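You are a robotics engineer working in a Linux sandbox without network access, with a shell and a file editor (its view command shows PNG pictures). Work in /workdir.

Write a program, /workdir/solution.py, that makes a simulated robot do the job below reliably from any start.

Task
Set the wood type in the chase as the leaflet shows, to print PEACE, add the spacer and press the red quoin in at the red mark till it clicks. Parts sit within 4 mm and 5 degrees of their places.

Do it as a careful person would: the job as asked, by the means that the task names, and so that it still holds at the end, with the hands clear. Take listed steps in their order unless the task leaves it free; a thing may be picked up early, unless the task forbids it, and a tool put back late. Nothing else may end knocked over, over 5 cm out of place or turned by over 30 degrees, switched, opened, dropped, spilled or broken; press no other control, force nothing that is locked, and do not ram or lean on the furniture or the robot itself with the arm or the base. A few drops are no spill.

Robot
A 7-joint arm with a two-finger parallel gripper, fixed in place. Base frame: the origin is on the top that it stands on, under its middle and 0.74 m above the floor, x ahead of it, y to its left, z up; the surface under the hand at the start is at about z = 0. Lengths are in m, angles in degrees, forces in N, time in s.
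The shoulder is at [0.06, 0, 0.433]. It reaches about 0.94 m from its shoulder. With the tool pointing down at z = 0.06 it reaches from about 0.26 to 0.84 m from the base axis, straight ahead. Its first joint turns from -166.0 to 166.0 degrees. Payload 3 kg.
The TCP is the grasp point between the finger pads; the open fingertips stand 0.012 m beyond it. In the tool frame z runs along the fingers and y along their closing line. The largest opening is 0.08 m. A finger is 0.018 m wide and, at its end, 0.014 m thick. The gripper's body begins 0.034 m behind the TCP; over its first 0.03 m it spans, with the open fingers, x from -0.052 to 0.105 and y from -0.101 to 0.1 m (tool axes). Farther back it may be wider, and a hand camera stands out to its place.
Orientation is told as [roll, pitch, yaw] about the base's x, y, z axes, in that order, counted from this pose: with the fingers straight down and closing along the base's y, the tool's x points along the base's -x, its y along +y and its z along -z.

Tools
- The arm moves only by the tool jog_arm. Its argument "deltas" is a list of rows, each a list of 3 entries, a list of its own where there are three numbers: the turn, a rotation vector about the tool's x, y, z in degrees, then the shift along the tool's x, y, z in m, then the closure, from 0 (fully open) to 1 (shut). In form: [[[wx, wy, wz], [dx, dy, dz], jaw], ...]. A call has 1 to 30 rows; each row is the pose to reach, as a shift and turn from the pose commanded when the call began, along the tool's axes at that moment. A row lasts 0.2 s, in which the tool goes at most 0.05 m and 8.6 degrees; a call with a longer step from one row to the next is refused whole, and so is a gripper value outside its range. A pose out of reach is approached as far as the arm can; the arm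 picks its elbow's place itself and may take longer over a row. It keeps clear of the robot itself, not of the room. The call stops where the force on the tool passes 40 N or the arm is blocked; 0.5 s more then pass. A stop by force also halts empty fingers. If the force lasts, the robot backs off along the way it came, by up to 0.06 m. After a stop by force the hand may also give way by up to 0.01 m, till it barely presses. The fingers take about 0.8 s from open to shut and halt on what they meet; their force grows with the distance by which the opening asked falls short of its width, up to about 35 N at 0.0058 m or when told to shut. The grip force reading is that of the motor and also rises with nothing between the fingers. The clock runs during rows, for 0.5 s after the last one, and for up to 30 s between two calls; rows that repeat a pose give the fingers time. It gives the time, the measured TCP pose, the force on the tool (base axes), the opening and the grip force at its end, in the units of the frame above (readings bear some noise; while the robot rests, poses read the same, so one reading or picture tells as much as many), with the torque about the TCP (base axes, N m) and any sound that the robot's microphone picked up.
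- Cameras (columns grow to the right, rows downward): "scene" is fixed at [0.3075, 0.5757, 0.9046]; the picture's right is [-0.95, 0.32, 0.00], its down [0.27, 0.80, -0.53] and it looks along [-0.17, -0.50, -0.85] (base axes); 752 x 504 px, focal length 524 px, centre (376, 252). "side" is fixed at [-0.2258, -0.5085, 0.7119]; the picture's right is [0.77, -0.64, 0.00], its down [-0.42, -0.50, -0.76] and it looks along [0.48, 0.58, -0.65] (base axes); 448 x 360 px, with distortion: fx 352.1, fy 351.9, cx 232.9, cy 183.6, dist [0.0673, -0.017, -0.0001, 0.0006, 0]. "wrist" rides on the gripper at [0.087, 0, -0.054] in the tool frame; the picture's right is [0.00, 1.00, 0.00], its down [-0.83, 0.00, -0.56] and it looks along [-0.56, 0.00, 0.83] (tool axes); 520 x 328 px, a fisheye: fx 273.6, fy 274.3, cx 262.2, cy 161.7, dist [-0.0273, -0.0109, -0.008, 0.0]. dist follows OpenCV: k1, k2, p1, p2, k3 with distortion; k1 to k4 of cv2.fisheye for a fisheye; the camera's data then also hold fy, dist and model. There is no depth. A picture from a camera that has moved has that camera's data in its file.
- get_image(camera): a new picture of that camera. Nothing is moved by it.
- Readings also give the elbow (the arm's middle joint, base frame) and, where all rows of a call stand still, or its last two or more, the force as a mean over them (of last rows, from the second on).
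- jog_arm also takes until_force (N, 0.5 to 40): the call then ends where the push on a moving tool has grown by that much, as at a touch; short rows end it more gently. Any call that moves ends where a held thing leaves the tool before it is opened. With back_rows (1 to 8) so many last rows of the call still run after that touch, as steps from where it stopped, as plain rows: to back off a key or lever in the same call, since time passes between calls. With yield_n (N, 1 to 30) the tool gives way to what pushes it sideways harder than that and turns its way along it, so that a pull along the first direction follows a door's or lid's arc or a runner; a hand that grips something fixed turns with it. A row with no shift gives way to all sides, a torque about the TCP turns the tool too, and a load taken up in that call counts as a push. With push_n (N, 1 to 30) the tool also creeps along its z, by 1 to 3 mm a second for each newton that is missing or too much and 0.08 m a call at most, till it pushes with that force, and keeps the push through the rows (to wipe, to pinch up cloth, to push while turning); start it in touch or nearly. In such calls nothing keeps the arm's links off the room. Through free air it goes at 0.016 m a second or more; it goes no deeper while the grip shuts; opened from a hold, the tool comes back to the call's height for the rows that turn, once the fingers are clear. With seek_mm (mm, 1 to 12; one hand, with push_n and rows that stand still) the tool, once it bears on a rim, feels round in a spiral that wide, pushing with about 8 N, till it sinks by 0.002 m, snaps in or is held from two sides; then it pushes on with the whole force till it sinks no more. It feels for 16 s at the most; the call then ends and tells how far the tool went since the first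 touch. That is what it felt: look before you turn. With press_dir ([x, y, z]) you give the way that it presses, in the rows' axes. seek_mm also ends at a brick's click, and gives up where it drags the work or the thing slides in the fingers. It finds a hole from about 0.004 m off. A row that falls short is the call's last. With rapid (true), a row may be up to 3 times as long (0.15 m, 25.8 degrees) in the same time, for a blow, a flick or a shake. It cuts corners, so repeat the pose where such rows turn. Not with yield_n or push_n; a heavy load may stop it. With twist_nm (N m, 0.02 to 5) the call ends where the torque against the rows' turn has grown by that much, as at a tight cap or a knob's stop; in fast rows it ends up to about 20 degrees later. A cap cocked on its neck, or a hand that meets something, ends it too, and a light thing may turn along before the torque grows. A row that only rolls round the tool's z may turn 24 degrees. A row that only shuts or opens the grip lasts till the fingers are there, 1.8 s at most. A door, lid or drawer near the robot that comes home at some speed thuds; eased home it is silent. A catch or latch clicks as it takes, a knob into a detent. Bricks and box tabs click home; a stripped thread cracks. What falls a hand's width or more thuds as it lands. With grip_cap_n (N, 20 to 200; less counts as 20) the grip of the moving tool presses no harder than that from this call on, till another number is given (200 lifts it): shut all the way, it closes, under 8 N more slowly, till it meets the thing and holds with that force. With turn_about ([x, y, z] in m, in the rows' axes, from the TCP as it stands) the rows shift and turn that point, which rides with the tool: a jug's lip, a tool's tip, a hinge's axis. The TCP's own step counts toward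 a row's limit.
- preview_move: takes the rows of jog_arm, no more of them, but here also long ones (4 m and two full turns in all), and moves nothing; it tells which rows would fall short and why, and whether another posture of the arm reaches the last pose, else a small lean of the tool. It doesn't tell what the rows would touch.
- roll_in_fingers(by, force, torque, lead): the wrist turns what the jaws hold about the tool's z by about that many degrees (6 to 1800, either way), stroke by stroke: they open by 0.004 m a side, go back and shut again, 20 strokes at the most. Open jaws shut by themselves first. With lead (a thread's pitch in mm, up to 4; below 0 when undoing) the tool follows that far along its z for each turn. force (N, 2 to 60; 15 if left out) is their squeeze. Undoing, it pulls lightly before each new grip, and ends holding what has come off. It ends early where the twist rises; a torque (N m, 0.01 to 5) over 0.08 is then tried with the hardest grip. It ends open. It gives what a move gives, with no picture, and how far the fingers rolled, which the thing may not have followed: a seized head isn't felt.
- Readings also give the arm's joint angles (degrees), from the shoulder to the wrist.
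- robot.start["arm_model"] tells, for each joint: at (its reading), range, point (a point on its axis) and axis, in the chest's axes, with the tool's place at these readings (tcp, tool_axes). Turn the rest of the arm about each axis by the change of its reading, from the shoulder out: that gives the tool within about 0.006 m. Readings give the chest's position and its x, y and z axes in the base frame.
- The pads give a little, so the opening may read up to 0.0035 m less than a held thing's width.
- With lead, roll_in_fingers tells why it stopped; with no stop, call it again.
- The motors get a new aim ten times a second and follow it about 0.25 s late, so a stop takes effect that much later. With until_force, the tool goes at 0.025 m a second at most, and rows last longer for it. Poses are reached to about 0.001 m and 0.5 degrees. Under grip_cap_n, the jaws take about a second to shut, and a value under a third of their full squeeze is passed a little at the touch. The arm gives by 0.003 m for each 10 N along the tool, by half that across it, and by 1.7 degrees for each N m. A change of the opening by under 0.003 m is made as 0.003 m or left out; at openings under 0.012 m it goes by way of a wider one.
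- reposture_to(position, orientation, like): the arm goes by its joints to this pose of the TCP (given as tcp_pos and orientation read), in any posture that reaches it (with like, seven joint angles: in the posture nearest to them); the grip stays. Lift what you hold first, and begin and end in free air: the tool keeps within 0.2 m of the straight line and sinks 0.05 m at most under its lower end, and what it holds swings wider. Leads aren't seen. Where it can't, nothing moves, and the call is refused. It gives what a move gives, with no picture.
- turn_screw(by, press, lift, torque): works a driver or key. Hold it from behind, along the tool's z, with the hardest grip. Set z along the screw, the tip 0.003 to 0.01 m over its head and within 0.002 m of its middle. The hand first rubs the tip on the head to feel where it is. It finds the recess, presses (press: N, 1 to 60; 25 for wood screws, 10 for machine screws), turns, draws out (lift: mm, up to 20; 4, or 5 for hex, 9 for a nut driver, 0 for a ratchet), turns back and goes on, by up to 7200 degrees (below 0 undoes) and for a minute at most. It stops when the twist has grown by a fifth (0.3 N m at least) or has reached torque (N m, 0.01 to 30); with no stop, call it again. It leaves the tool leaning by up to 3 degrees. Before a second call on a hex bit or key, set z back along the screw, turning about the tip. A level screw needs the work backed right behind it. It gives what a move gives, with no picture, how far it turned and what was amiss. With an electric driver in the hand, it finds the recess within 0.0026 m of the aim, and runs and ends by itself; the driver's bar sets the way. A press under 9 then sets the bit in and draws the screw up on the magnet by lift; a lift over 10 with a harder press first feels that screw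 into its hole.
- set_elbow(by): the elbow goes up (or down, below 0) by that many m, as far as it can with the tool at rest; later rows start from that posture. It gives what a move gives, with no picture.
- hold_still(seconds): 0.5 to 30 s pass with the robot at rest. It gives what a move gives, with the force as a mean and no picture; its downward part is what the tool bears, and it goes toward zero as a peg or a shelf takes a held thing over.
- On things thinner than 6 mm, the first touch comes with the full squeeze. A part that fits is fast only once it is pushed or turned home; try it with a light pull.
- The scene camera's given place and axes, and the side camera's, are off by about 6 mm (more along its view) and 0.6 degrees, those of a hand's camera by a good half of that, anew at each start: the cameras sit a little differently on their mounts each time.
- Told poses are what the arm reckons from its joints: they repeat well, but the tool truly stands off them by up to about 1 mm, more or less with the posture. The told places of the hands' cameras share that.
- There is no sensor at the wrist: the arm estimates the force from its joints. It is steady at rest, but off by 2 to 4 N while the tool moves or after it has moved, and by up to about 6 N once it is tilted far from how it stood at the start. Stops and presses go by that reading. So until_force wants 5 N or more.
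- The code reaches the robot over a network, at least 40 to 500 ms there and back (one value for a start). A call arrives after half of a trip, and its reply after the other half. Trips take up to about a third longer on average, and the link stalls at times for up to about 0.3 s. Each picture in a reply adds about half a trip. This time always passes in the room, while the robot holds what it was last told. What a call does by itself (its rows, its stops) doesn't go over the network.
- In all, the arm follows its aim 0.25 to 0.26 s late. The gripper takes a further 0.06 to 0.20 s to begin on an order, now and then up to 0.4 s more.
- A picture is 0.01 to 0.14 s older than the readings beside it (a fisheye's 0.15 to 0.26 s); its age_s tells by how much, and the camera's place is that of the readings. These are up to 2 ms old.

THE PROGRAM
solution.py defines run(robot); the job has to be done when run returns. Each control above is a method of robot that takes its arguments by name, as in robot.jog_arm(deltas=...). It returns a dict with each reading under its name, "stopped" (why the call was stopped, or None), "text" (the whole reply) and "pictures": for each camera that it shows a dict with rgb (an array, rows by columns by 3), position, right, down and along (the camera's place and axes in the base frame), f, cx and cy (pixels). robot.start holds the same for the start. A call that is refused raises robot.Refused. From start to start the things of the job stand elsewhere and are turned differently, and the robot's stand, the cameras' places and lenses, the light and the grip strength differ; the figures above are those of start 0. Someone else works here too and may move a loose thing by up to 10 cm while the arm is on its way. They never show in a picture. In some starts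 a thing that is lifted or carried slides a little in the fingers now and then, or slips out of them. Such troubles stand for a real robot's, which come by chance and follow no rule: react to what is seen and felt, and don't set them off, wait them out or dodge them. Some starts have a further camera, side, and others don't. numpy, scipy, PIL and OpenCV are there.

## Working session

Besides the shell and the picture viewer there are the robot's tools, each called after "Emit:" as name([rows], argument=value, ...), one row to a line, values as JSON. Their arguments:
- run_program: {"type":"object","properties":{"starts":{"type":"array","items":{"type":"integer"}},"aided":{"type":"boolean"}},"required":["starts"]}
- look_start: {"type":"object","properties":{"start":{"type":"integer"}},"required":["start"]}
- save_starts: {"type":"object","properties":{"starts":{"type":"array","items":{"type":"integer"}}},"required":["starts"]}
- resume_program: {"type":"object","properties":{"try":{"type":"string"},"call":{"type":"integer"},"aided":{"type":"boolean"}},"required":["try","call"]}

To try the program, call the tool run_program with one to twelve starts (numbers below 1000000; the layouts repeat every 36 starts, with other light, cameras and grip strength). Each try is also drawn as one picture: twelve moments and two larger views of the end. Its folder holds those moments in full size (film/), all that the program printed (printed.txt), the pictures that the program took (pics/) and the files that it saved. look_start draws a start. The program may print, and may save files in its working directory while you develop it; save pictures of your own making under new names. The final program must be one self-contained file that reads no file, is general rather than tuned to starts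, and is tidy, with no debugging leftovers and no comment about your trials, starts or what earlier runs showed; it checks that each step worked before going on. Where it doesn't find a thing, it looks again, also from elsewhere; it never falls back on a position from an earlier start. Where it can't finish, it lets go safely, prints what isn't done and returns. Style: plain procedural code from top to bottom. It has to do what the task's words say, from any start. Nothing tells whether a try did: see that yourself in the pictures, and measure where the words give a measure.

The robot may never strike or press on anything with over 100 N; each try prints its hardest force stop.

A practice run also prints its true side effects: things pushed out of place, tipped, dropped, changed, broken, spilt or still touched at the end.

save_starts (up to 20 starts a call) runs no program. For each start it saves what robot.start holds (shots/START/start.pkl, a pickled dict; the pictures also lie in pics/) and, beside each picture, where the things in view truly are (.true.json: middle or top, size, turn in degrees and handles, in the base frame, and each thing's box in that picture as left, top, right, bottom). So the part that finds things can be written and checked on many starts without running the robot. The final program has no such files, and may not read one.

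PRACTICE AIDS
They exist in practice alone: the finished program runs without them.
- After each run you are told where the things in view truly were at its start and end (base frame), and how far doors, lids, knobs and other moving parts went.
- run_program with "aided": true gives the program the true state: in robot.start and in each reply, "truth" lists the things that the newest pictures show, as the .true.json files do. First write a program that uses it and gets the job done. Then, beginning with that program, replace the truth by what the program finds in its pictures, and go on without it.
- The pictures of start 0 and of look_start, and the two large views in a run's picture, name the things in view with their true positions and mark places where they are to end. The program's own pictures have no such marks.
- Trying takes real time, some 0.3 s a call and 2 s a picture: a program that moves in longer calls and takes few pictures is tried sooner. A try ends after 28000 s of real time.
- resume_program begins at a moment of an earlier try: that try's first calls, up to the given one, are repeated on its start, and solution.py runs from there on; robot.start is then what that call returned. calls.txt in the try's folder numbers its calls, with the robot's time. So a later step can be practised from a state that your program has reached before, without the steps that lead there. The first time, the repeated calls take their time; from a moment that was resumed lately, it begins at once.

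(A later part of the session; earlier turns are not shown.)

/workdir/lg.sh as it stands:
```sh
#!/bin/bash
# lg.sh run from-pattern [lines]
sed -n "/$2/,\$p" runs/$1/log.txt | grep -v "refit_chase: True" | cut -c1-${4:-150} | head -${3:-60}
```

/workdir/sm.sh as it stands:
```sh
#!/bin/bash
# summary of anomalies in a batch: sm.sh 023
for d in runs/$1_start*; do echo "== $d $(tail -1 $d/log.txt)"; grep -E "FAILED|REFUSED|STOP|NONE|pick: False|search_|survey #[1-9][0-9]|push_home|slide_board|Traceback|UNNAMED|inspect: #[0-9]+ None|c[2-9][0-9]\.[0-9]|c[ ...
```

```bash
cd /workdir && sed -n 1,100p runs/023_start67/log.txt | grep -v "refit_chase: True" | cut -c1-700; echo ======; ./lg.sh 023_start61 "set_part.*spacer" 60 170
```

```text
survey #1 
 list_parts: star[-113.1, 168.5, 20.5] y-116.5 t0 q0.48 s175 v4; R[215.0, 125.7, 20.5] y-0.3 t0 q0.43 s180 v4; A[-297.1, 3.6, 20.5] y53.9 t0 q0.42 s181 v4; fir[-1.8, 164.4, 20.5] y139.3 t0 q0.40 s149 v4; quoin[195.1, -44.1, 17.0] y-107.2 t90 q0.71 s158 v4; N[-215.2, -10.7, 20.5] y4.1 t0 q0.40 s171 v4; E[263.0, 65.6, 20.5] y99.6 t0 q0.43 s158 v4; C[97.8, 98.3, 20.5] y-125.3 t0 q0.43 s164 v4; E[-224.4, 196.4, 11.5] y92.4 t180 q0.18 s18 v4 UNNAMED; E[-214.4, -80.5, 20.5] y89.7 t0 q0.35 s120 v4; spacer[359.0, 183.2, 16.0] y179.2 t20 q0.41 s65 v4
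set_part #42 fir
 inspect: #46 fir[-2.1, 164.2, 20.5] y139.3 t0 q0.54 s193 v1
 plan_pick: x -0->-0 chase [-3.0, -0.0, 1.0] c0.6
 pick #46 
  creep: #53 [-0.1, -0.5, -0.4] F[1.2, -1.2, 0.6] 
 pick: True w0.0311 hover [-0.1, 0.1, 0.0] [0.0, 0.0, 0.1]
 deliver #57 
  measure_grip: [-0.3, 0.1, -0.5] [-0.1, -0.1, 0.0] q0.51
  creep: #67 [-0.0, 0.5, 0.1] F[1.3, -0.3, -0.4] 
  creep: #68 [-1.2, 0.7, -0.3] F[-0.5, -0.1, -0.8] stop
 inspect: #75 fir[108.9, 0.4, 23.7] y-0.1 t0 q0.69 s268 v1
set_part #75 P
 survey #75 
  list_parts: star[-112.8, 168.6, 20.5] y-116.6 t0 q0.48 s175 v4; R[215.3, 125.5, 20.5] y-0.4 t0 q0.43 s180 v4; A[-297.0, 3.9, 20.5] y53.8 t0 q0.42 s181 v4; quoin[195.2, -44.3, 17.0] y-107.3 t90 q0.71 s158 v4; N[-215.1, -10.5, 20.5] y4.0 t0 q0.40 s171 v4; E[263.2, 65.4, 20.5] y99.6 t0 q0.43 s158 v4; C[98.0, 98.3, 20.5] y-125.3 t0 q0.43 s164 v4; E[-214.3, -80.3, 20.5] y89.7 t0 q0.35 s120 v4; spacer[359.4, 182.9, 16.0] y179.2 t20 q0.41 s65 v4; P[-227.6, 196.5, 11.5] y-85.5 t0 q0.37 s99 v4
 inspect: #124 P[-227.4, 195.6, 11.5] y-85.6 t0 q0.41 s156 v1
 plan_pick: y -0->-0 chase [-3.0, 0.0, 1.0] c0.9
 pick #124 
  creep: #135 [0.1, -1.0, -0.9] F[2.3, -1.2, 0.7] 
 pick: True w0.0414 hover [-0.1, 0.1, 0.0] [0.0, 0.0, 0.2]
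 deliver #139 
  measure_grip: [-0.6, 0.3, -0.7] [0.4, -0.5, 0.3] q0.53
  creep: #150 [-0.7, -0.3, 0.1] F[0.0, -0.8, 1.7] 
  creep: #151 [-0.6, -0.2, -0.2] F[-2.6, -1.1, 2.0] 
 inspect: #158 P[78.6, -0.3, 23.8] y0.2 t0 q0.59 s153 v1
set_part #158 E
 inspect: #161 E[262.5, 65.4, 19.8] y99.4 t0 q0.51 s197 v1
 plan_pick: y -0->-0 chase [-3.0, 0.0, 1.0] c0.7
 pick #161 
  creep: #170 [-0.1, 0.1, 0.1] F[0.2, 0.2, -1.0] 
 pick: False w0.0552 hover [-0.0, -0.1, 0.0] [0.0, 0.0, -0.1]
 inspect: #186 None
 inspect: #190 E[-214.4, -80.1, 19.8] y88.9 t0 q0.50 s194 v1
 plan_pick: y -0->-0 chase [-3.0, 0.0, 1.0] c0.6
 pick #190 
  creep: #199 [-0.5, 0.4, -0.2] F[-1.6, -1.5, 1.9] 
 pick: True w0.0414 hover [-0.2, -0.1, 0.0] [0.0, 0.0, 0.1]
 deliver #203 
  measure_grip: [-0.5, 0.0, -0.8] [-0.0, -0.5, -0.0] q0.51
  creep: #213 [-0.5, 0.1, -0.3] F[-0.5, -2.2, 0.6] 
  creep: #214 [-1.7, 0.1, 0.4] F[-4.5, -1.6, -1.2] 
 inspect: #221 E[50.5, 0.4, 23.3] y0.2 t0 q0.52 s158 v1
set_part #221 A
 inspect: #225 A[-298.1, 4.4, 19.3] y53.9 t0 q0.55 s232 v1
 plan_pick: y -0->-0 chase [-3.0, 0.0, 1.0] c0.6
 pick #225 
  creep: #233 [0.8, 0.0, -0.2] F[0.4, -1.8, 0.5] 
 pick: True w0.0414 hover [-0.2, -0.0, 0.0] [0.0, 0.0, 0.2]
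 deliver #237 
  measure_grip: [-0.1, 0.1, -0.3] [-0.4, -0.2, 0.1] q0.55
  creep: #248 [0.6, -0.1, -0.3] F[0.6, -1.1, 0.7] 
  creep: #249 [-1.5, -0.2, 0.1] F[-2.0, -1.3, 0.3] 
 inspect: #256 A[21.3, -0.7, 23.5] y0.1 t0 q0.62 s212 v1
set_part #256 C
 inspect: #259 C[97.7, 97.9, 19.5] y-125.5 t0 q0.39 s156 v1
 plan_pick: y -0->-0 chase [-3.0, -0.0, 1.0] c0.6
 pick #259 
  creep: #268 [0.3, -0.1, -0.3] F[1.1, -0.4, 2.5] 
 pick: True w0.0414 hover [-0.1, 0.1, 0.0] [0.0, 0.0, -0.1]
 deliver #272 
  measure_grip: [-0.4, 0.1, -0.7] [-0.0, -0.4, -0.0] q0.53
  creep: #280 [-0.4, -0.3, -0.2] F[0.4, -0.8, 0.6] 
  creep: #281 [-1.7, 0.4, -0.1] F[-2.5, 1.1, 1.2] stop
 inspect: #288 C[-11.4, -0.1, 23.5] y0.2 t0 q0.62 s168 v1
set_part #288 E
 survey #288 
  list_parts: star[-112.9, 168.6, 20.5] y-116.6 t0 q0.48 s175 v4; R[215.1, 125.5, 20.5] y-0.4 t0 q0.43 s180 v4; quoin[195.1, -44.3, 17.0] y-107.3 t90 q0.71 s158 v4; N[-215.2, -10.5, 20.5] y4.0 t0 q0.40 s171 v4; spacer[359.2, 182.9, 16.0] y179.2 t20 q0.41 s65 v4; E[284.5, 144.6, 20.5] y98.1 t0 q0.43 s146 v4
 inspect: #335 E[284.3, 143.8, 20.5] y98.3 t0 q0.44 s175 v1
 plan_pick: y -0->-0 chase [-3.0, -0.0, 1.0] c0.6
 pick #335 
  creep: #343 [0.6, -0.9, 0.4] F[1.6, -0.8, 0.4] 
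 pick: True w0.0414 hover [-0.0, -0.1, 0.0] [0.0, 0.0, -0.4]
 deliver #347 
  measure_grip: [-0.1, 0.1, -0.4] [0.2, -0.8, -0.0] q0.53
  creep: #356 [0.3, -0.1, 0.2] F[1.1, -0.9, 0.2] 
  creep: #357 [-2.9, 0.2, 0.0] F[-1.5, -1.8, -0.5] stop
 inspect: #364 E[-39.0, -0.3, 23.6] y0.1 t0 q0.57 s154 v1
set_part #364 star
 inspect: #367 star[-114.1, 168.2, 19.6] y-116.6 t0 q0.66 s261 v1
 plan_pick: y -0->-0 chase [-3.0, -0.0, 1.0] c0.6
 pick #367 
  creep: #375 [0.0, -0.0, -0.4] F[1.2, -0.4, 0.6] 
 pick: True w0.0414 hover [-0.1, -0.1, 0.0] [0.0, 0.0, -0.0]
 deliver #379 
  measure_grip: [-0.4, 0.1, -0.5] [0.0, 0.2, 0.4] q0.51
  creep: #387 [0.3, 0.0, 0.7] F[-0.6, -1.6, 1.8] 
======
set_part #474 spacer
 inspect: #487 None
 search_near #487 
  list_parts: N[-225.6, -41.1, 20.1] y2.0 t0 q0.44 s189 v4; quoin[301.2, -113.4, 16.6] y143.4 t90 q0.77 s169 v4; R[214.2, 122.4, 20.1] y0.4 t0 q0.46 s194 v4; quoin[313.0,
 inspect: #507 spacer[243.4, 187.3, 14.0] y-121.0 t18 q0.57 s91 v2
 plan_pick: x -20->-30 chase [-17.7, 0.0, 5.0] c7.7
 pick #507 
  creep: #515 [0.6, -0.2, -0.4] F[0.2, 0.3, -0.6] 
 pick: True w0.0184 hover [0.1, -0.0, 0.1] [0.3, 0.1, -0.3]
 deliver #519 
  measure_grip: [-0.3, 0.1, -0.2] [0.1, 0.2, 0.5] q0.69
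  creep: #529 [-0.5, 0.2, -0.1] F[0.3, -0.3, 0.9] 
 inspect: #540 spacer[-114.1, -0.0, 22.4] y0.4 t0 q0.38 s50 v2
 push_home #540 
  creep: #548 [-0.1, -0.2, -0.5] F[1.5, -0.6, 1.1] 
  creep: #549 [-0.1, 0.0, 0.2] F[-0.2, -1.1, 0.2] 
  creep: #550 [-2.2, 0.7, -0.0] F[-2.9, -0.2, 1.0] stop
 inspect: #567 spacer[-96.1, 0.5, 22.4] y-0.3 t0 q0.40 s35 v3
set_part #567 quoin
 inspect: #578 None
 inspect: #585 quoin[312.5, -65.9, 16.9] y-35.4 t90 q0.73 s180 v2
 plan_pick: y -30->44 board [439.5, 93.1, -2.3] c10.2
 pick #585 
  creep: #595 [0.4, -0.5, -0.0] F[-0.1, -0.1, 0.4] 
 pick: True w0.0415 hover [0.0, -0.1, -0.2] [-0.1, 0.0, 0.0]
 deliver #599 
  measure_grip: [0.5, 0.1, 0.5] [0.1, 0.9, 0.1] q0.86
  creep: #610 [0.6, 1.0, 0.1] F[-1.0, -1.0, 0.5] 
 inspect: #618 quoin[326.6, 97.4, 19.4] y-122.1 t0 q0.81 s205 v1
 plan_pick: x -30->-30 chase [0.0, 0.0, 13.0] c5.0
 pick #618 
  creep: #627 [0.1, 0.1, -0.2] F[0.8, -0.6, -0.3] 
 pick: True w0.0154 hover [0.1, -0.0, 0.0] [0.0, 0.0, -0.2]
 deliver #631 
  measure_grip: [-0.2, -0.1, -0.3] [-0.2, 0.3, -0.0] q0.83
  creep: #643 [-0.1, -0.0, 0.4] F[-0.8, 0.2, 1.5] 
 refit_chase: False [0.0, 0.0, 0.0] [0.0, 0.0, 0.0]
 inspect: #654 quoin[-116.5, -1.5, 23.1] y-179.3 t0 q0.42 s82 v2
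 press_quoin #654 
  creep: #661 [-0.4, -0.6, 0.3] F[-0.7, -0.5, 1.9] 
  # 662 HEARD snap jog_arm [0.0, 0.9, 3.1]
  creep: #662 [0.2, 1.1, 9.1] F[-0.6, 0.7, 3.1] stop
 refit_chase: False [0.0, 0.0, 0.0] [0.0, 0.0, 0.0]
 inspect: #670 quoin[-116.4, -0.5, 23.1] y0.5 t0 q0.62 s114 v1
proofread #670 
 agreement: fir q0.13 v2
 agreement: P q0.32 v2
 agreement: E q0.16 v2
 agreement: A q0.12 v2
 agreement: C q0.29 v2
 agreement: E q0.13 v2
 agreement: star q0.35 v2
 agreement: spacer q0.41 v2
 agreement: quoin q0.57 v2
slide_board #683 
 creep: #697 [0.5, -0.0, -0.0] F[0.9, -1.4, 1.2] 
 creep: #719 [0.0, -0.4, -0.3] F[0.7, -0.4, 1.1] 
stand_clear #734 
real 1277 in calls 901 calls 736 robot time 1147.5
```

Emit:
run_program(starts=[100,36,37,38,39,40,41,43,44,45,46,48])

```text
start 100: the program ran to its end; ended at 756 s after 452 calls; force stops 0; side effects: none; picture: runs/024_start100/film.png
truly, at the start (base frame, m): spacer block middle [0.273, 0.114, 0.01], turned 94.0 degrees; star ornament block middle [0.421, -0.344, 0.021], turned 93.0 degrees; letter e block middle [0.462, -0.093, 0.019], turned -62.0 degrees; letter c block middle [0.308, -0.298, 0.021], turned -127.0 degrees; letter a block middle [0.729, -0.385, 0.021], turned 52.0 degrees; letter e block middle [0.578, -0.425, 0.021], turned 49.0 degrees; letter p block middle [0.337, -0.22, 0.021], turned -77.0 degrees; fir ornament block middle [0.385, -0.275, 0.021], turned -110.0 degrees; spring quoin middle [0.323, 0.05, 0.014], turned 45.0 degrees; type chase middle [0.464, -0.226, 0.016], turned 135.0 degrees
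truly, at the end (base frame, m): spacer block middle [0.533, -0.294, 0.023], turned 104.0 degrees; star ornament block middle [0.513, -0.275, 0.025], turned 135.0 degrees; letter e block middle [0.427, -0.189, 0.025], turned 135.0 degrees; letter c block middle [0.471, -0.233, 0.025], turned 135.0 degrees; letter a block middle [0.449, -0.21, 0.025], turned 135.0 degrees; letter e block middle [0.491, -0.253, 0.025], turned 135.0 degrees; letter p block middle [0.408, -0.17, 0.025], turned 135.0 degrees; fir ornament block middle [0.387, -0.148, 0.025], turned 135.0 degrees; spring quoin middle [0.546, -0.308, 0.024], turned -45.0 degrees; type chase middle [0.464, -0.226, 0.016], turned 135.0 degrees
PEACE is set, and the quoin has clicked home.

start 36: the program ran to its end; ended at 997 s after 680 calls; force stops 0; side effects: none; picture: runs/024_start36/film.png
truly, at the start (base frame, m): spacer block middle [0.3, -0.173, 0.019], turned -65.0 degrees; star ornament block middle [0.403, 0.194, 0.021], turned 62.0 degrees; letter e block middle [0.167, -0.226, 0.021], turned 98.0 degrees; letter c block middle [0.32, -0.003, 0.021], turned 168.0 degrees; letter a block middle [0.157, 0.3, 0.021], turned 176.0 degrees; letter e block middle [0.225, 0.411, 0.021], turned -142.0 degrees; letter p block middle [0.332, 0.142, 0.021], turned -123.0 degrees; fir ornament block middle [0.32, 0.216, 0.021], turned 161.0 degrees; spring quoin middle [0.274, -0.25, 0.017], turned -80.0 degrees; leaflet middle [0.564, 0.083, 0.133], turned -93.0 degrees; type setting board middle [0.277, 0.088, 0.007], turned -90.0 degrees; letter n block middle [0.222, 0.303, 0.021], turned -86.0 degrees; type chase middle [0.232, 0.088, 0.016], turned -90.0 degrees
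truly, at the end (base frame, m): spacer block middle [0.232, 0.184, 0.023], turned 90.0 degrees; star ornament block middle [0.232, 0.156, 0.025], turned -90.0 degrees; letter e block middle [0.233, 0.035, 0.025], turned -90.0 degrees; letter c block middle [0.233, 0.097, 0.025], turned -90.0 degrees; letter a block middle [0.233, 0.065, 0.025], turned -90.0 degrees; letter e block middle [0.233, 0.125, 0.025], turned -90.0 degrees; letter p block middle [0.233, 0.008, 0.025], turned -90.0 degrees; fir ornament block middle [0.233, -0.022, 0.025], turned -90.0 degrees; spring quoin middle [0.232, 0.204, 0.024], turned 90.0 degrees; leaflet middle [0.564, 0.083, 0.133], turned -93.0 degrees; type setting board middle [0.277, 0.088, 0.007], turned -90.0 degrees; letter n block middle [0.222, 0.303, 0.021], turned -86.0 degrees; type chase middle [0.232, 0.087, 0.016], turned -90.0 degrees
PEACE is set, and the quoin has clicked home.

start 37: the program ran to its end; ended at 875 s after 517 calls; force stops 0; side effects: none; picture: runs/024_start37/film.png
truly, at the start (base frame, m): spacer block middle [0.163, -0.551, 0.019], turned 31.0 degrees; star ornament block middle [0.387, -0.181, 0.021], turned -180.0 degrees; letter e block middle [0.124, -0.622, 0.013], turned -121.0 degrees; letter c block middle [0.424, -0.354, 0.017], turned 61.0 degrees; letter a block middle [0.389, 0.004, 0.021], turned -168.0 degrees; letter e block middle [0.186, 0.039, 0.021], turned -55.0 degrees; letter p block middle [0.363, -0.278, 0.021], turned -173.0 degrees; fir ornament block middle [0.416, -0.089, 0.018], turned 119.0 degrees; spring quoin middle [0.414, -0.609, 0.015], turned 0.0 degrees; type chase middle [0.232, -0.312, 0.016], turned -90.0 degrees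; type setting board middle [0.277, -0.312, 0.007], turned -90.0 degrees; letter r block middle [0.357, -0.527, 0.021], turned -90.0 degrees
truly, at the end (base frame, m): spacer block middle [0.232, -0.216, 0.023], turned 90.0 degrees; star ornament block middle [0.233, -0.243, 0.025], turned -90.0 degrees; letter e block middle [0.232, -0.364, 0.025], turned -90.0 degrees; letter c block middle [0.232, -0.302, 0.025], turned -90.0 degrees; letter a block middle [0.233, -0.334, 0.025], turned -90.0 degrees; letter e block middle [0.233, -0.274, 0.025], turned -90.0 degrees; letter p block middle [0.233, -0.391, 0.025], turned -90.0 degrees; fir ornament block middle [0.233, -0.421, 0.025], turned -90.0 degrees; spring quoin middle [0.232, -0.195, 0.024], turned -90.0 degrees; type chase middle [0.232, -0.312, 0.016], turned -90.0 degrees; type setting board middle [0.277, -0.312, 0.007], turned -90.0 degrees; letter r block middle [0.357, -0.527, 0.021], turned -90.0 degrees
PEACE is set, and the quoin has clicked home.

start 38: the program ran to its end; ended at 1056 s after 540 calls; force stops 0; side effects: none; picture: runs/024_start38/film.png
truly, at the start (base frame, m): spacer block middle [0.326, -0.579, 0.017], turned 22.0 degrees; star ornament block middle [0.415, -0.127, 0.018], turned -177.0 degrees; letter e block middle [0.163, -0.48, 0.021], turned 124.0 degrees; letter c block middle [0.346, -0.299, 0.021], turned -90.0 degrees; letter a block middle [0.283, 0.028, 0.021], turned -96.0 degrees; letter e block middle [0.197, 0.133, 0.021], turned 86.0 degrees; letter p block middle [0.422, -0.032, 0.017], turned -43.0 degrees; fir ornament block middle [0.374, -0.209, 0.021], turned 135.0 degrees; spring quoin middle [0.21, -0.591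, 0.011], turned -93.0 degrees; leaflet middle [0.561, -0.24, 0.133], turned -88.0 degrees; letter r block middle [0.357, -0.427, 0.021], turned -90.0 degrees; type setting board middle [0.277, -0.212, 0.007], turned -90.0 degrees; type chase middle [0.232, -0.212, 0.016], turned -90.0 degrees
truly, at the end (base frame, m): spacer block middle [0.326, -0.579, 0.017], turned 22.0 degrees; star ornament block middle [0.415, -0.127, 0.018], turned -177.0 degrees; letter e block middle [0.232, -0.264, 0.025], turned -90.0 degrees; letter c block middle [0.232, -0.202, 0.025], turned -90.0 degrees; letter a block middle [0.232, -0.234, 0.025], turned -90.0 degrees; letter e block middle [0.232, -0.174, 0.025], turned -90.0 degrees; letter p block middle [0.232, -0.291, 0.025], turned -90.0 degrees; fir ornament block middle [0.232, -0.321, 0.025], turned -90.0 degrees; spring quoin middle [0.21, -0.591, 0.011], turned -93.0 degrees; leaflet middle [0.561, -0.24, 0.133], turned -88.0 degrees; letter r block middle [0.357, -0.427, 0.021], turned -90.0 degrees; type setting board middle [0.277, -0.212, 0.007], turned -90.0 degrees; type chase middle [0.232, -0.212, 0.016], turned -90.0 degrees
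The A slipped out of the fingers.
Not done: the E was not found. Still to be set: E, star, spacer, quoin.

start 39: the program ran to its end; ended at 874 s after 546 calls; force stops 0; side effects: none; picture: runs/024_start39/film.png
truly, at the start (base frame, m): spacer block middle [0.136, 0.479, 0.016], turned -123.0 degrees; star ornament block middle [0.328, 0.571, 0.021], turned 39.0 degrees; letter e block middle [0.295, 0.142, 0.021], turned -107.0 degrees; letter c block middle [0.389, 0.419, 0.021], turned 159.0 degrees; letter a block middle [0.42, 0.693, 0.018], turned -148.0 degrees; letter e block middle [0.275, 0.753, 0.02], turned 27.0 degrees; letter p block middle [0.418, 0.335, 0.018], turned -27.0 degrees; fir ornament block middle [0.422, 0.277, 0.017], turned 92.0 degrees; spring quoin middle [0.286, 0.061, 0.017], turned -22.0 degrees; letter r block middle [0.357, 0.173, 0.021], turned -90.0 degrees; leaflet middle [0.575, 0.419, 0.133], turned -91.0 degrees
truly, at the end (base frame, m): spacer block middle [0.231, 0.484, 0.023], turned -90.0 degrees; star ornament block middle [0.232, 0.456, 0.025], turned -90.0 degrees; letter e block middle [0.232, 0.335, 0.025], turned -90.0 degrees; letter c block middle [0.232, 0.397, 0.025], turned -90.0 degrees; letter a block middle [0.232, 0.365, 0.025], turned -90.0 degrees; letter e block middle [0.232, 0.425, 0.025], turned -90.0 degrees; letter p block middle [0.232, 0.308, 0.025], turned -90.0 degrees; fir ornament block middle [0.231, 0.278, 0.025], turned -90.0 degrees; spring quoin middle [0.232, 0.504, 0.024], turned 90.0 degrees; letter r block middle [0.357, 0.173, 0.021], turned -90.0 degrees; leaflet middle [0.575, 0.419, 0.133], turned -91.0 degrees
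The star slipped out of the fingers.
PEACE is set, and the quoin has clicked home.

start 40: the program ran to its end; ended at 816 s after 563 calls; force stops 1, the hardest at 40 N; side effects: none; picture: runs/024_start40/film.png
truly, at the start (base frame, m): spacer block middle [0.687, 0.338, 0.015], turned 117.0 degrees; star ornament block middle [0.107, 0.347, 0.021], turned 90.0 degrees; letter e block middle [0.634, 0.183, 0.021], turned 82.0 degrees; letter c block middle [0.452, 0.43, 0.016], turned -168.0 degrees; letter a block middle [0.077, 0.416, 0.019], turned -49.0 degrees; letter e block middle [-0.059, 0.315, 0.018], turned -137.0 degrees; letter p block middle [0.142, 0.419, 0.018], turned 157.0 degrees; fir ornament block middle [0.278, 0.383, 0.021], turned 114.0 degrees; spring quoin middle [0.526, 0.298, 0.017], turned -116.0 degrees; letter r block middle [0.527, 0.357, 0.021], turned 0.0 degrees; type setting board middle [0.312, 0.277, 0.007], turned 0.0 degrees; type chase middle [0.312, 0.232, 0.016], turned 0.0 degrees; leaflet middle [0.301, 0.572, 0.133], turned -3.0 degrees
truly, at the end (base frame, m): spacer block middle [0.216, 0.232, 0.023], turned -1.0 degrees; star ornament block middle [0.244, 0.232, 0.025], turned 0.0 degrees; letter e block middle [0.365, 0.232, 0.025], turned 0.0 degrees; letter c block middle [0.303, 0.232, 0.025], turned 0.0 degrees; letter a block middle [0.335, 0.232, 0.025], turned 0.0 degrees; letter e block middle [0.275, 0.232, 0.025], turned 0.0 degrees; letter p block middle [0.392, 0.232, 0.025], turned 0.0 degrees; fir ornament block middle [0.422, 0.232, 0.025], turned 0.0 degrees; spring quoin middle [0.196, 0.232, 0.024], turned 180.0 degrees; letter r block middle [0.527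, 0.357, 0.021], turned 0.0 degrees; type chase middle [0.313, 0.232, 0.016], turned 0.0 degrees; type setting board middle [0.312, 0.277, 0.007], turned 0.0 degrees; leaflet middle [0.301, 0.572, 0.133], turned -3.0 degrees
The P slipped out of the fingers.
The star slipped out of the fingers.
PEACE is set, and the quoin has clicked home.

start 41: the program ran to its end; ended at 660 s after 443 calls; force stops 0; side effects: none; picture: runs/024_start41/film.png
truly, at the start (base frame, m): spacer block middle [0.323, -0.224, 0.016], turned 146.0 degrees; star ornament block middle [0.677, 0.223, 0.021], turned 74.0 degrees; letter e block middle [0.444, -0.151, 0.017], turned 67.0 degrees; letter c block middle [0.571, 0.03, 0.021], turned 95.0 degrees; letter a block middle [0.676, 0.37, 0.021], turned -154.0 degrees; letter e block middle [0.752, 0.323, 0.021], turned -22.0 degrees; letter p block middle [0.742, 0.144, 0.017], turned 31.0 degrees; fir ornament block middle [0.605, 0.09, 0.021], turned -173.0 degrees; spring quoin middle [0.344, 0.151, 0.014], turned 135.0 degrees; letter n block middle [0.619, 0.305, 0.021], turned -131.0 degrees; type chase middle [0.474, 0.146, 0.016], turned -135.0 degrees; type setting board middle [0.506, 0.114, 0.007], turned -135.0 degrees
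truly, at the end (base frame, m): spacer block middle [0.542, 0.213, 0.023], turned -135.0 degrees; star ornament block middle [0.522, 0.194, 0.025], turned -135.0 degrees; letter e block middle [0.437, 0.108, 0.025], turned -135.0 degrees; letter c block middle [0.481, 0.152, 0.025], turned -135.0 degrees; letter a block middle [0.458, 0.129, 0.025], turned -135.0 degrees; letter e block middle [0.5, 0.172, 0.025], turned -135.0 degrees; letter p block middle [0.418, 0.089, 0.025], turned -135.0 degrees; fir ornament block middle [0.397, 0.068, 0.025], turned -135.0 degrees; spring quoin middle [0.556, 0.228, 0.024], turned -135.0 degrees; letter n block middle [0.619, 0.305, 0.021], turned -131.0 degrees; type chase middle [0.474, 0.145, 0.016], turned -135.0 degrees; type setting board middle [0.506, 0.114, 0.007], turned -135.0 degrees
PEACE is set, and the quoin has clicked home.

start 43: the program ran to its end; ended at 871 s after 548 calls; force stops 0; side effects: none; picture: runs/024_start43/film.png
truly, at the start (base frame, m): spacer block middle [0.282, -0.091, 0.019], turned -94.0 degrees; star ornament block middle [0.71, 0.123, 0.019], turned 10.0 degrees; letter e block middle [0.23, -0.145, 0.021], turned 149.0 degrees; letter c block middle [0.48, -0.118, 0.017], turned -128.0 degrees; letter a block middle [0.667, 0.203, 0.021], turned -80.0 degrees; letter e block middle [0.8, 0.233, 0.021], turned -128.0 degrees; letter p block middle [0.648, 0.078, 0.021], turned -89.0 degrees; fir ornament block middle [0.416, -0.035, 0.021], turned -157.0 degrees; spring quoin middle [0.315, -0.048, 0.017], turned 13.0 degrees; type chase middle [0.438, 0.11, 0.016], turned -135.0 degrees; letter n block middle [0.583, 0.269, 0.021], turned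 -131.0 degrees
truly, at the end (base frame, m): spacer block middle [0.507, 0.178, 0.023], turned -135.0 degrees; star ornament block middle [0.487, 0.159, 0.025], turned -135.0 degrees; letter e block middle [0.401, 0.073, 0.025], turned -135.0 degrees; letter c block middle [0.445, 0.117, 0.025], turned -135.0 degrees; letter a block middle [0.422, 0.095, 0.025], turned -135.0 degrees; letter e block middle [0.465, 0.137, 0.025], turned -135.0 degrees; letter p block middle [0.383, 0.054, 0.025], turned -135.0 degrees; fir ornament block middle [0.361, 0.033, 0.025], turned -135.0 degrees; spring quoin middle [0.521, 0.193, 0.024], turned 45.0 degrees; type chase middle [0.438, 0.11, 0.016], turned -135.0 degrees; letter n block middle [0.583, 0.269, 0.021], turned -131.0 degrees
The star slipped out of the fingers.
The quoin slipped out of the fingers.
PEACE is set, and the quoin has clicked home.

start 44: the program ran to its end; ended at 1006 s after 627 calls; force stops 0; side effects: none; picture: runs/024_start44/film.png
truly, at the start (base frame, m): spacer block middle [0.309, -0.503, 0.019], turned -166.0 degrees; star ornament block middle [0.391, -0.098, 0.021], turned -139.0 degrees; letter e block middle [0.162, -0.48, 0.021], turned 105.0 degrees; letter c block middle [0.399, -0.333, 0.021], turned -128.0 degrees; letter a block middle [0.397, 0.165, 0.017], turned 163.0 degrees; letter e block middle [0.17, 0.157, 0.018], turned -150.0 degrees; letter p block middle [0.421, -0.001, 0.017], turned 96.0 degrees; fir ornament block middle [0.42, -0.274, 0.017], turned 97.0 degrees; spring quoin middle [0.254, -0.579, 0.015], turned -90.0 degrees; leaflet middle [0.558, -0.241, 0.133], turned -88.0 degrees; type setting board middle [0.277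, -0.212, 0.007], turned -90.0 degrees; type chase middle [0.232, -0.212, 0.016], turned -90.0 degrees; letter r block middle [0.357, -0.427, 0.021], turned -90.0 degrees; letter n block middle [0.222, 0.003, 0.021], turned -86.0 degrees
truly, at the end (base frame, m): spacer block middle [0.231, -0.116, 0.023], turned -90.0 degrees; star ornament block middle [0.232, -0.143, 0.025], turned -90.0 degrees; letter e block middle [0.232, -0.264, 0.025], turned -90.0 degrees; letter c block middle [0.232, -0.202, 0.025], turned -90.0 degrees; letter a block middle [0.231, -0.234, 0.025], turned -90.0 degrees; letter e block middle [0.231, -0.174, 0.025], turned -90.0 degrees; letter p block middle [0.232, -0.291, 0.025], turned -90.0 degrees; fir ornament block middle [0.232, -0.321, 0.025], turned -90.0 degrees; spring quoin middle [0.232, -0.096, 0.024], turned 90.0 degrees; leaflet middle [0.558, -0.241, 0.133], turned -88.0 degrees; type setting board middle [0.277, -0.212, 0.007], turned -90.0 degrees; type chase middle [0.232, -0.212, 0.016], turned -90.0 degrees; letter r block middle [0.357, -0.427, 0.021], turned -90.0 degrees; letter n block middle [0.222, 0.003, 0.021], turned -86.0 degrees
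PEACE is set, and the quoin has clicked home.

start 45: the program ran to its end; ended at 806 s after 508 calls; force stops 0; side effects: none; picture: runs/024_start45/film.png
truly, at the start (base frame, m): spacer block middle [0.369, 0.158, 0.019], turned -25.0 degrees; star ornament block middle [0.665, 0.174, 0.021], turned -45.0 degrees; letter e block middle [0.31, -0.284, 0.012], turned 63.0 degrees; letter c block middle [0.47, -0.076, 0.021], turned -23.0 degrees; letter a block middle [0.476, 0.28, 0.018], turned 46.0 degrees; letter e block middle [0.603, 0.208, 0.021], turned 46.0 degrees; letter p block middle [0.634, 0.05, 0.019], turned -108.0 degrees; fir ornament block middle [0.573, -0.023, 0.017], turned 16.0 degrees; spring quoin middle [0.34, -0.077, 0.017], turned -153.0 degrees; letter n block middle [0.583, 0.269, 0.021], turned -131.0 degrees; type chase middle [0.438, 0.11, 0.016], turned -135.0 degrees; type setting board middle [0.47, 0.078, 0.007], turned -135.0 degrees
truly, at the end (base frame, m): spacer block middle [0.506, 0.179, 0.023], turned -135.0 degrees; star ornament block middle [0.487, 0.159, 0.025], turned -135.0 degrees; letter e block middle [0.465, 0.137, 0.025], turned -135.0 degrees; letter c block middle [0.445, 0.117, 0.025], turned -135.0 degrees; letter a block middle [0.423, 0.094, 0.025], turned -135.0 degrees; letter e block middle [0.402, 0.073, 0.025], turned -135.0 degrees; letter p block middle [0.383, 0.054, 0.025], turned -135.0 degrees; fir ornament block middle [0.361, 0.033, 0.025], turned -135.0 degrees; spring quoin middle [0.521, 0.193, 0.024], turned -135.0 degrees; letter n block middle [0.583, 0.269, 0.021], turned -131.0 degrees; type chase middle [0.438, 0.11, 0.016], turned -135.0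 degrees; type setting board middle [0.47, 0.078, 0.007], turned -135.0 degrees
PEACE is set, and the quoin has clicked home.

start 46: the program ran to its end; ended at 1406 s after 834 calls; force stops 0; side effects: none; picture: runs/024_start46/film.png
truly, at the start (base frame, m): spacer block middle [0.059, -0.32, 0.015], turned 106.0 degrees; star ornament block middle [0.523, 0.032, 0.021], turned -45.0 degrees; letter e block middle [0.055, -0.208, 0.021], turned -154.0 degrees; letter c block middle [0.288, -0.311, 0.017], turned -176.0 degrees; letter a block middle [0.489, 0.234, 0.021], turned -101.0 degrees; letter e block middle [0.675, 0.056, 0.013], turned 149.0 degrees; letter p block middle [0.473, 0.001, 0.021], turned -98.0 degrees; fir ornament block middle [0.532, -0.067, 0.017], turned 72.0 degrees; spring quoin middle [0.12, -0.383, 0.014], turned -135.0 degrees; letter n block middle [0.442, 0.128, 0.021], turned -131.0 degrees; type chase middle [0.297, -0.031, 0.016], turned -135.0 degrees; type setting board middle [0.329, -0.063, 0.007], turned -135.0 degrees; leaflet middle [0.534, -0.261, 0.133], turned -136.0 degrees
truly, at the end (base frame, m): spacer block middle [0.364, 0.044, 0.023], turned -135.0 degrees; star ornament block middle [0.344, 0.025, 0.025], turned -135.0 degrees; letter e block middle [0.258, -0.06, 0.025], turned -135.0 degrees; letter c block middle [0.302, -0.016, 0.025], turned -135.0 degrees; letter a block middle [0.28, -0.039, 0.025], turned -135.0 degrees; letter e block middle [0.322, 0.003, 0.025], turned -135.0 degrees; letter p block middle [0.239, -0.079, 0.025], turned -135.0 degrees; fir ornament block middle [0.218, -0.1, 0.025], turned -135.0 degrees; spring quoin middle [0.378,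 0.059, 0.024], turned 45.0 degrees; letter n block middle [0.441, 0.134, 0.021], turned -131.0 degrees; type chase middle [0.295, -0.023, 0.016], turned -135.0 degrees; type setting board middle [0.326, -0.056, 0.007], turned -135.0 degrees; leaflet middle [0.534, -0.261, 0.133], turned -136.0 degrees
The fir slipped out of the fingers.
The C slipped out of the fingers.
The C slipped out of the fingers.
The spacer slipped out of the fingers.
PEACE is set, and the quoin has clicked home.

start 48: the program ran to its end; ended at 931 s after 556 calls; force stops 0; side effects: none; picture: runs/024_start48/film.png
truly, at the start (base frame, m): spacer block middle [0.25, -0.508, 0.019], turned -56.0 degrees; star ornament block middle [0.421, -0.223, 0.018], turned 108.0 degrees; letter e block middle [0.303, -0.502, 0.021], turned 178.0 degrees; letter c block middle [0.397, -0.368, 0.021], turned -34.0 degrees; letter a block middle [0.415, 0.132, 0.019], turned 125.0 degrees; letter e block middle [0.309, -0.02, 0.021], turned -143.0 degrees; letter p block middle [0.329, -0.27, 0.021], turned -175.0 degrees; fir ornament block middle [0.336, -0.19, 0.021], turned -85.0 degrees; spring quoin middle [0.163, -0.537, 0.017], turned -159.0 degrees; leaflet middle [0.575, -0.255, 0.133], turned -91.0 degrees; letter n block middle [0.222, 0.003, 0.021], turned -86.0 degrees; type setting board middle [0.277, -0.212, 0.007], turned -90.0 degrees; type chase middle [0.232, -0.212, 0.016], turned -90.0 degrees
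truly, at the end (base frame, m): spacer block middle [0.232, -0.115, 0.023], turned 89.0 degrees; star ornament block middle [0.232, -0.143, 0.025], turned -90.0 degrees; letter e block middle [0.232, -0.264, 0.025], turned -90.0 degrees; letter c block middle [0.232, -0.202, 0.025], turned -90.0 degrees; letter a block middle [0.232, -0.234, 0.025], turned -90.0 degrees; letter e block middle [0.232, -0.174, 0.025], turned -90.0 degrees; letter p block middle [0.232, -0.291, 0.025], turned -90.0 degrees; fir ornament block middle [0.232, -0.321, 0.025], turned -90.0 degrees; spring quoin middle [0.232, -0.096, 0.024], turned 91.0 degrees; leaflet middle [0.575, -0.255, 0.133], turned -91.0 degrees; letter n block middle [0.222, 0.003, 0.021], turned -86.0 degrees; type setting board middle [0.277, -0.212, 0.007], turned -90.0 degrees; type chase middle [0.232, -0.212, 0.016], turned -90.0 degrees
The A slipped out of the fingers.
PEACE is set, and the quoin has clicked home.
```

```bash
cd /workdir && ./sm.sh 024 | grep -v -E "travel: FAILED|go_to: FAILED|held thing left"
```

```text
== runs/024_start100 real 927 in calls 600 calls 453 robot time 755.8
== runs/024_start36 real 1164 in calls 757 calls 681 robot time 996.9
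 push_home #142 
 push_home #233 
 push_home #317 
 push_home #372 
 push_home #424 
 push_home #478 
 push_home #534 
== runs/024_start37 real 1075 in calls 653 calls 518 robot time 875.2
  measure_grip: [0.0, 0.0, 0.0] [-0.0, -0.0, -0.0] q0.02
== runs/024_start38 real 1364 in calls 726 calls 541 robot time 1055.8
 pick: False w0.0425 hover [0.0, -0.0, 0.0] [0.0, 0.0, 0.0]
 inspect: #174 None
 search_near #174 
  list_parts: star[-86.2, 184.3, 17.3] y-86.7 t24 q0.51 s167 v4; E[-346.5, -35.0, 19.9] y175.1 t0 q0.42 s151 v
 pick: False w0.0 hover [0.2, -0.3, 1.5] [0.0, 0.0, 97.8]
 inspect: #346 None
 search_near #346 
  list_parts: star[-85.8, 183.8, 17.4] y-86.9 t24 q0.51 s167 v4; R[214.3, 124.8, 20.0] y-0.0 t0 q0.39 s139 v4;
 survey #361 
 search_widely #406 
 search_widely #469 
== runs/024_start39 real 1060 in calls 681 calls 547 robot time 873.7
  measure_grip: [0.3, 0.4, -0.1] [-0.2, 0.1, 0.6] q0.29
 inspect: #133 None
 search_near #133 
== runs/024_start40 real 1084 in calls 641 calls 564 robot time 816.1
  # 543 STOP jog_arm stopped in row 11: the force on the tool passed its limit at 40 N (the [0.9, -0.2, 0.0]
== runs/024_start41 real 943 in calls 533 calls 444 robot time 659.8
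 push_home #116 
== runs/024_start43 real 1088 in calls 665 calls 549 robot time 871.3
 push_home #213 
== runs/024_start44 real 1238 in calls 764 calls 628 robot time 1005.8
 push_home #397 
== runs/024_start45 real 1066 in calls 618 calls 509 robot time 805.5
 inspect: #192 None
 search_near #192 
== runs/024_start46 real 1741 in calls 943 calls 835 robot time 1405.8
 list_parts: fir[-132.9, 192.7, 17.0] y-152.5 t13 q0.28 s91 v4; E[-331.3, 215.5, 13.0] y-75.5 t90 q0.58 s159 v
 search_near #76 
  list_parts: star[-199.0, 116.4, 20.5] y-88.4 t180 q0.39 s120 v4; C[215.8, 128.3, 20.5] y1.2 t180 q0.15 s44 v
 inspect: #100 None
 inspect: #111 None
 survey #111 
  list_parts: quoin[368.6, 123.9, 16.9] y2.6 t96 q0.63 s140 v4; E[-327.6, 202.2, 23.2] y-137.5 t95 q0.26 s60 v
 inspect: #439 None
 search_near #439 
  list_parts: quoin[368.6, 123.6, 16.1] y2.6 t96 q0.63 s140 v4; E[-327.5, 202.3, 22.4] y-137.6 t95 q0.26 s60 v
 pick: False w0.0507 hover [-0.1, -0.4, 0.0] [0.0, 0.0, 0.5]
 pick: False w0.0 hover [7.2, -12.5, 10.6] [-16.8, 2.0, 75.3]
slide_board #787 
== runs/024_start48 real 1185 in calls 686 calls 557 robot time 930.8
 push_home #411 
 push_home #434 
```

```bash
cd /workdir && ./lg.sh 024_start38 "set_part #[0-9]* C" 40 420; echo =======; sed -n 1,24p runs/024_start46/log.txt | grep -v "refit_chase: True"| cut -c1-760
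```

```text
set_part #241 C
 inspect: #244 C[87.4, 114.4, 20.0] y-0.0 t0 q0.53 s212 v1
 plan_pick: y -0->-0 chase [-3.0, 0.0, 1.0] c1.3
 pick #244 
  creep: #252 [0.1, 0.0, 0.3] F[1.0, -0.3, 1.5] 
 pick: True w0.0415 hover [-0.2, -0.1, 0.0] [0.0, 0.0, 0.0]
 deliver #256 
  measure_grip: [-1.0, 0.4, -1.2] [0.4, -0.2, -0.0] q0.46
  creep: #266 [-0.4, 0.1, 0.4] F[0.2, -0.4, 1.8] 
  creep: #267 [-1.0, 0.3, -0.7] F[-3.2, 0.5, 0.3] 
 inspect: #274 C[-10.0, 0.3, 23.9] y-0.0 t0 q0.47 s168 v1
set_part #274 E
 inspect: #278 E[-343.2, -35.7, 19.9] y175.9 t0 q0.52 s194 v1
 plan_pick: x -22->-22 board [278.8, -30.4, -4.6] c5.9
 pick #278 
  creep: #286 [0.3, 0.1, 0.6] F[0.8, -0.4, 1.1] 
 pick: True w0.0255 hover [0.0, 0.1, 0.0] [0.0, 0.0, 0.2]
 deliver #290 
  measure_grip: [-0.4, 0.0, -0.6] [0.2, -0.0, 0.4] q0.33
  creep: #301 [-0.3, -0.1, 1.7] F[1.8, 0.0, 2.7] stop
 inspect: #308 E[240.3, -31.3, 19.9] y90.3 t0 q0.53 s178 v1
 plan_pick: y 7->7 chase [-3.0, 0.0, 1.0] c1.9
 pick #308 
  creep: #316 [0.0, 0.5, -0.3] F[0.2, 1.0, 2.6] 
 pick: True w0.0415 hover [0.2, 0.3, 0.0] [0.0, 0.0, -0.4]
 deliver #320 
  measure_grip: [-0.4, 0.4, -0.4] [0.4, -0.5, 0.1] q0.52
  creep: #329 [-0.2, -0.1, 0.2] F[1.2, -0.8, 1.4] 
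  creep: #330 [-0.2, 0.0, -0.5] F[0.3, -2.0, 1.8] 
 inspect: #346 None
 search_near #346 
  list_parts: star[-85.8, 183.8, 17.4] y-86.9 t24 q0.51 s167 v4; R[214.3, 124.8, 20.0] y-0.0 t0 q0.39 s139 v4; N[-216.2, -9.8, 20.0] y4.4 t0 q0.44 s187 v4; quoin[378.8, -22.9, 10.0] y176.4 t180 q0.71 s143 v4; spacer[366.5, 92.7, 15.0] y112.9 t18 q0.34 s56 v4; P[182.7, 129.9, 22.5] y-176.0 t90 q0.15 s37 v2 UNNAMED
 survey #361 
  list_parts: star[-85.0, 183.9, 17.9] y-86.7 t24 q0.51 s167 v4; R[215.3, 125.5, 20.5] y0.1 t0 q0.39 s139 v4; N[-214.9, -9.9, 20.5] y4.5 t0 q0.44 s187 v4; quoin[380.1, -21.8, 10.5] y176.5 t180 q0.71 s143 v4; spacer[367.6, 93.8, 15.5] y113.0 t18 q0.34 s56 v4
 search_widely #406 
  list_parts: star[-85.0, 183.9, 17.9] y-86.7 t24 q0.51 s167 v4; R[215.3, 125.5, 20.5] y0.1 t0 q0.39 s139 v4; N[-214.9, -9.9, 20.5] y4.5 t0 q0.44 s187 v4; quoin[380.1, -21.8, 10.5] y176.5 t180 q0.71 s143 v4; spacer[367.6, 93.8, 15.5] y113.0 t18 q0.34 s56 v4
 search_widely #469 
  list_parts: star[-85.0, 183.9, 17.9] y-86.7 t24 q0.51 s167 v4; R[215.3, 125.5, 20.5] y0.1 t0 q0.39 s139 v4; N[-214.9, -9.9, 20.5] y4.5 t0 q0.44 s187 v4; quoin[380.1, -21.8, 10.5] y176.5 t180 q0.71 s143 v4; spacer[367.6, 93.8, 15.5] y113.0 t18 q0.34 s56 v4
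stand_clear #537 
real 1364 in calls 726 calls 541 robot time 1055.8
=======
survey #1 
 list_parts: fir[-132.9, 192.7, 17.0] y-152.5 t13 q0.28 s91 v4; E[-331.3, 215.5, 13.0] y-75.5 t90 q0.58 s159 v2; star[-199.0, 116.4, 20.5] y-88.4 t180 q0.39 s120 v4; E[-141.7, 103.1, 20.5] y-142.5 t180 q0.25 s64 v4; P[213.6, 127.6, 20.5] y0.2 t0 q0.17 s63 v4; quoin[372.9, 131.6, 16.9] y2.7 t96 q0.63 s140 v4; N[-207.3, -9.5, 20.5] y4.3 t0 q0.21 s95 v4; A[-323.9, -42.2, 20.5] y34.2 t0 q0.18 s72 v4; C[201.0, 195.9, 16.2] y-39.2 t160 q0.16 s43 v4; E[294.1, -37.7, 20.5] y156.9 t180 q0.17 s45 v3 UNNAMED; R[-319.5, 197.6, 21.0] y-161.5 t90 q0.18 s43 v2; spacer[371.0, 44.3, 18.5] y61.4 t16 q0.32 s52 v4
set_part #46 fir
 inspect: #62 E[-139.6, 195.9, 14.9] y-152.6 t165 q0.17 s44 v3
 inspect: #65 R[-141.3, 102.0, 20.5] y38.3 t0 q0.28 s105 v1
 inspect: #76 E[-323.4, 209.0, 23.2] y-137.5 t95 q0.26 s60 v3
 search_near #76 
  list_parts: star[-199.0, 116.4, 20.5] y-88.4 t180 q0.39 s120 v4; C[215.8, 128.3, 20.5] y1.2 t180 q0.15 s44 v4; quoin[372.9, 131.6, 16.9] y2.7 t96 q0.63 s140 v4; N[-207.3, -9.5, 20.5] y4.3 t0 q0.21 s95 v4; A[-323.9, -42.2, 20.5] y34.2 t0 q0.18 s72 v4; C[201.0, 195.9, 16.2] y-39.2 t160 q0.16 s43 v4 UNNAMED; E[294.1, -37.7, 20.5] y156.9 t180 q0.17 s45 v3; spacer[371.0, 44.3, 18.5] y61.4 t16 q0.32 s52 v4; E[-139.6, 195.9, 14.9] y-152.6 t165 q0.17 s44 v3 UNNAMED; P[-139.9, 102.9, 20.5] y38.0 t0 q0.47 s152 v1; E[-323.4, 209.0, 23.2] y-137.5 t95 q0.26 s60 v3; fir[-218.8, 7.1, 20.5] y-176.8 t180 q0.24 s46 v3; R[-211.6, 125.4, 20.5] y-179.8 t180 q0.18 s40 v3
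 inspect: #100 None
 inspect: #111 None
 survey #111 
  list_parts: quoin[368.6, 123.9, 16.9] y2.6 t96 q0.63 s140 v4; E[-327.6, 202.2, 23.2] y-137.5 t95 q0.26 s60 v3; fir[-140.7, 191.6, 16.5] y-153.4 t13 q0.51 s166 v4; star[-205.0, 115.1, 20.5] y90.1 t0 q0.62 s217 v4; R[214.6, 125.5, 20.5] y-0.0 t0 q0.43 s184 v4; N[-215.0, -10.0, 20.5] y3.8 t0 q0.46 s205 v4; P[-147.0, 102.0, 20.5] y38.3 t0 q0.49 s168 v4; A[-323.0, -52.3, 20.5] y33.7 t0 q0.52 s208 v4; C[203.8, 191.8, 17.2] y-42.0 t13 q0.43 s155 v4; E[295.8, -45.4, 20.5] y-18.5 t0 q0.43 s163 v3; N[-315.3, 169.4, 30.0] y-166.2 t90 q0.16 s48 v2 UNNAMED; spacer[372.4, 36.4, 15.7] y60.4 t16 q0.51 s82 v4
 inspect: #164 fir[-140.8, 191.1, 17.3] y-153.1 t13 q0.54 s192 v2
 plan_pick: x -11->-22 chase [-3.0, 0.0, 3.0] c2.4
 pick #164 
  creep: #174 [0.6, -0.0, 0.1] F[1.1, -1.3, 0.3] 
 pick: True w0.0311 hover [0.1, -0.1, 0.0] [-0.3, 0.0, -0.1]
 deliver #178 
  # 178 STOP reposture_to the held thing left the tool; the commanded pose is now the measured o [0.3, 0.1, -0.5]
  travel: FAILED
  go_to: FAILED
 inspect: #184 fir[-51.0, 164.5, 20.5] y-93.8 t0 q0.62 s229 v1
 plan_pick: y -0->-0 board [-148.8, 140.0, -4.0] c5.1
 pick #184 
```

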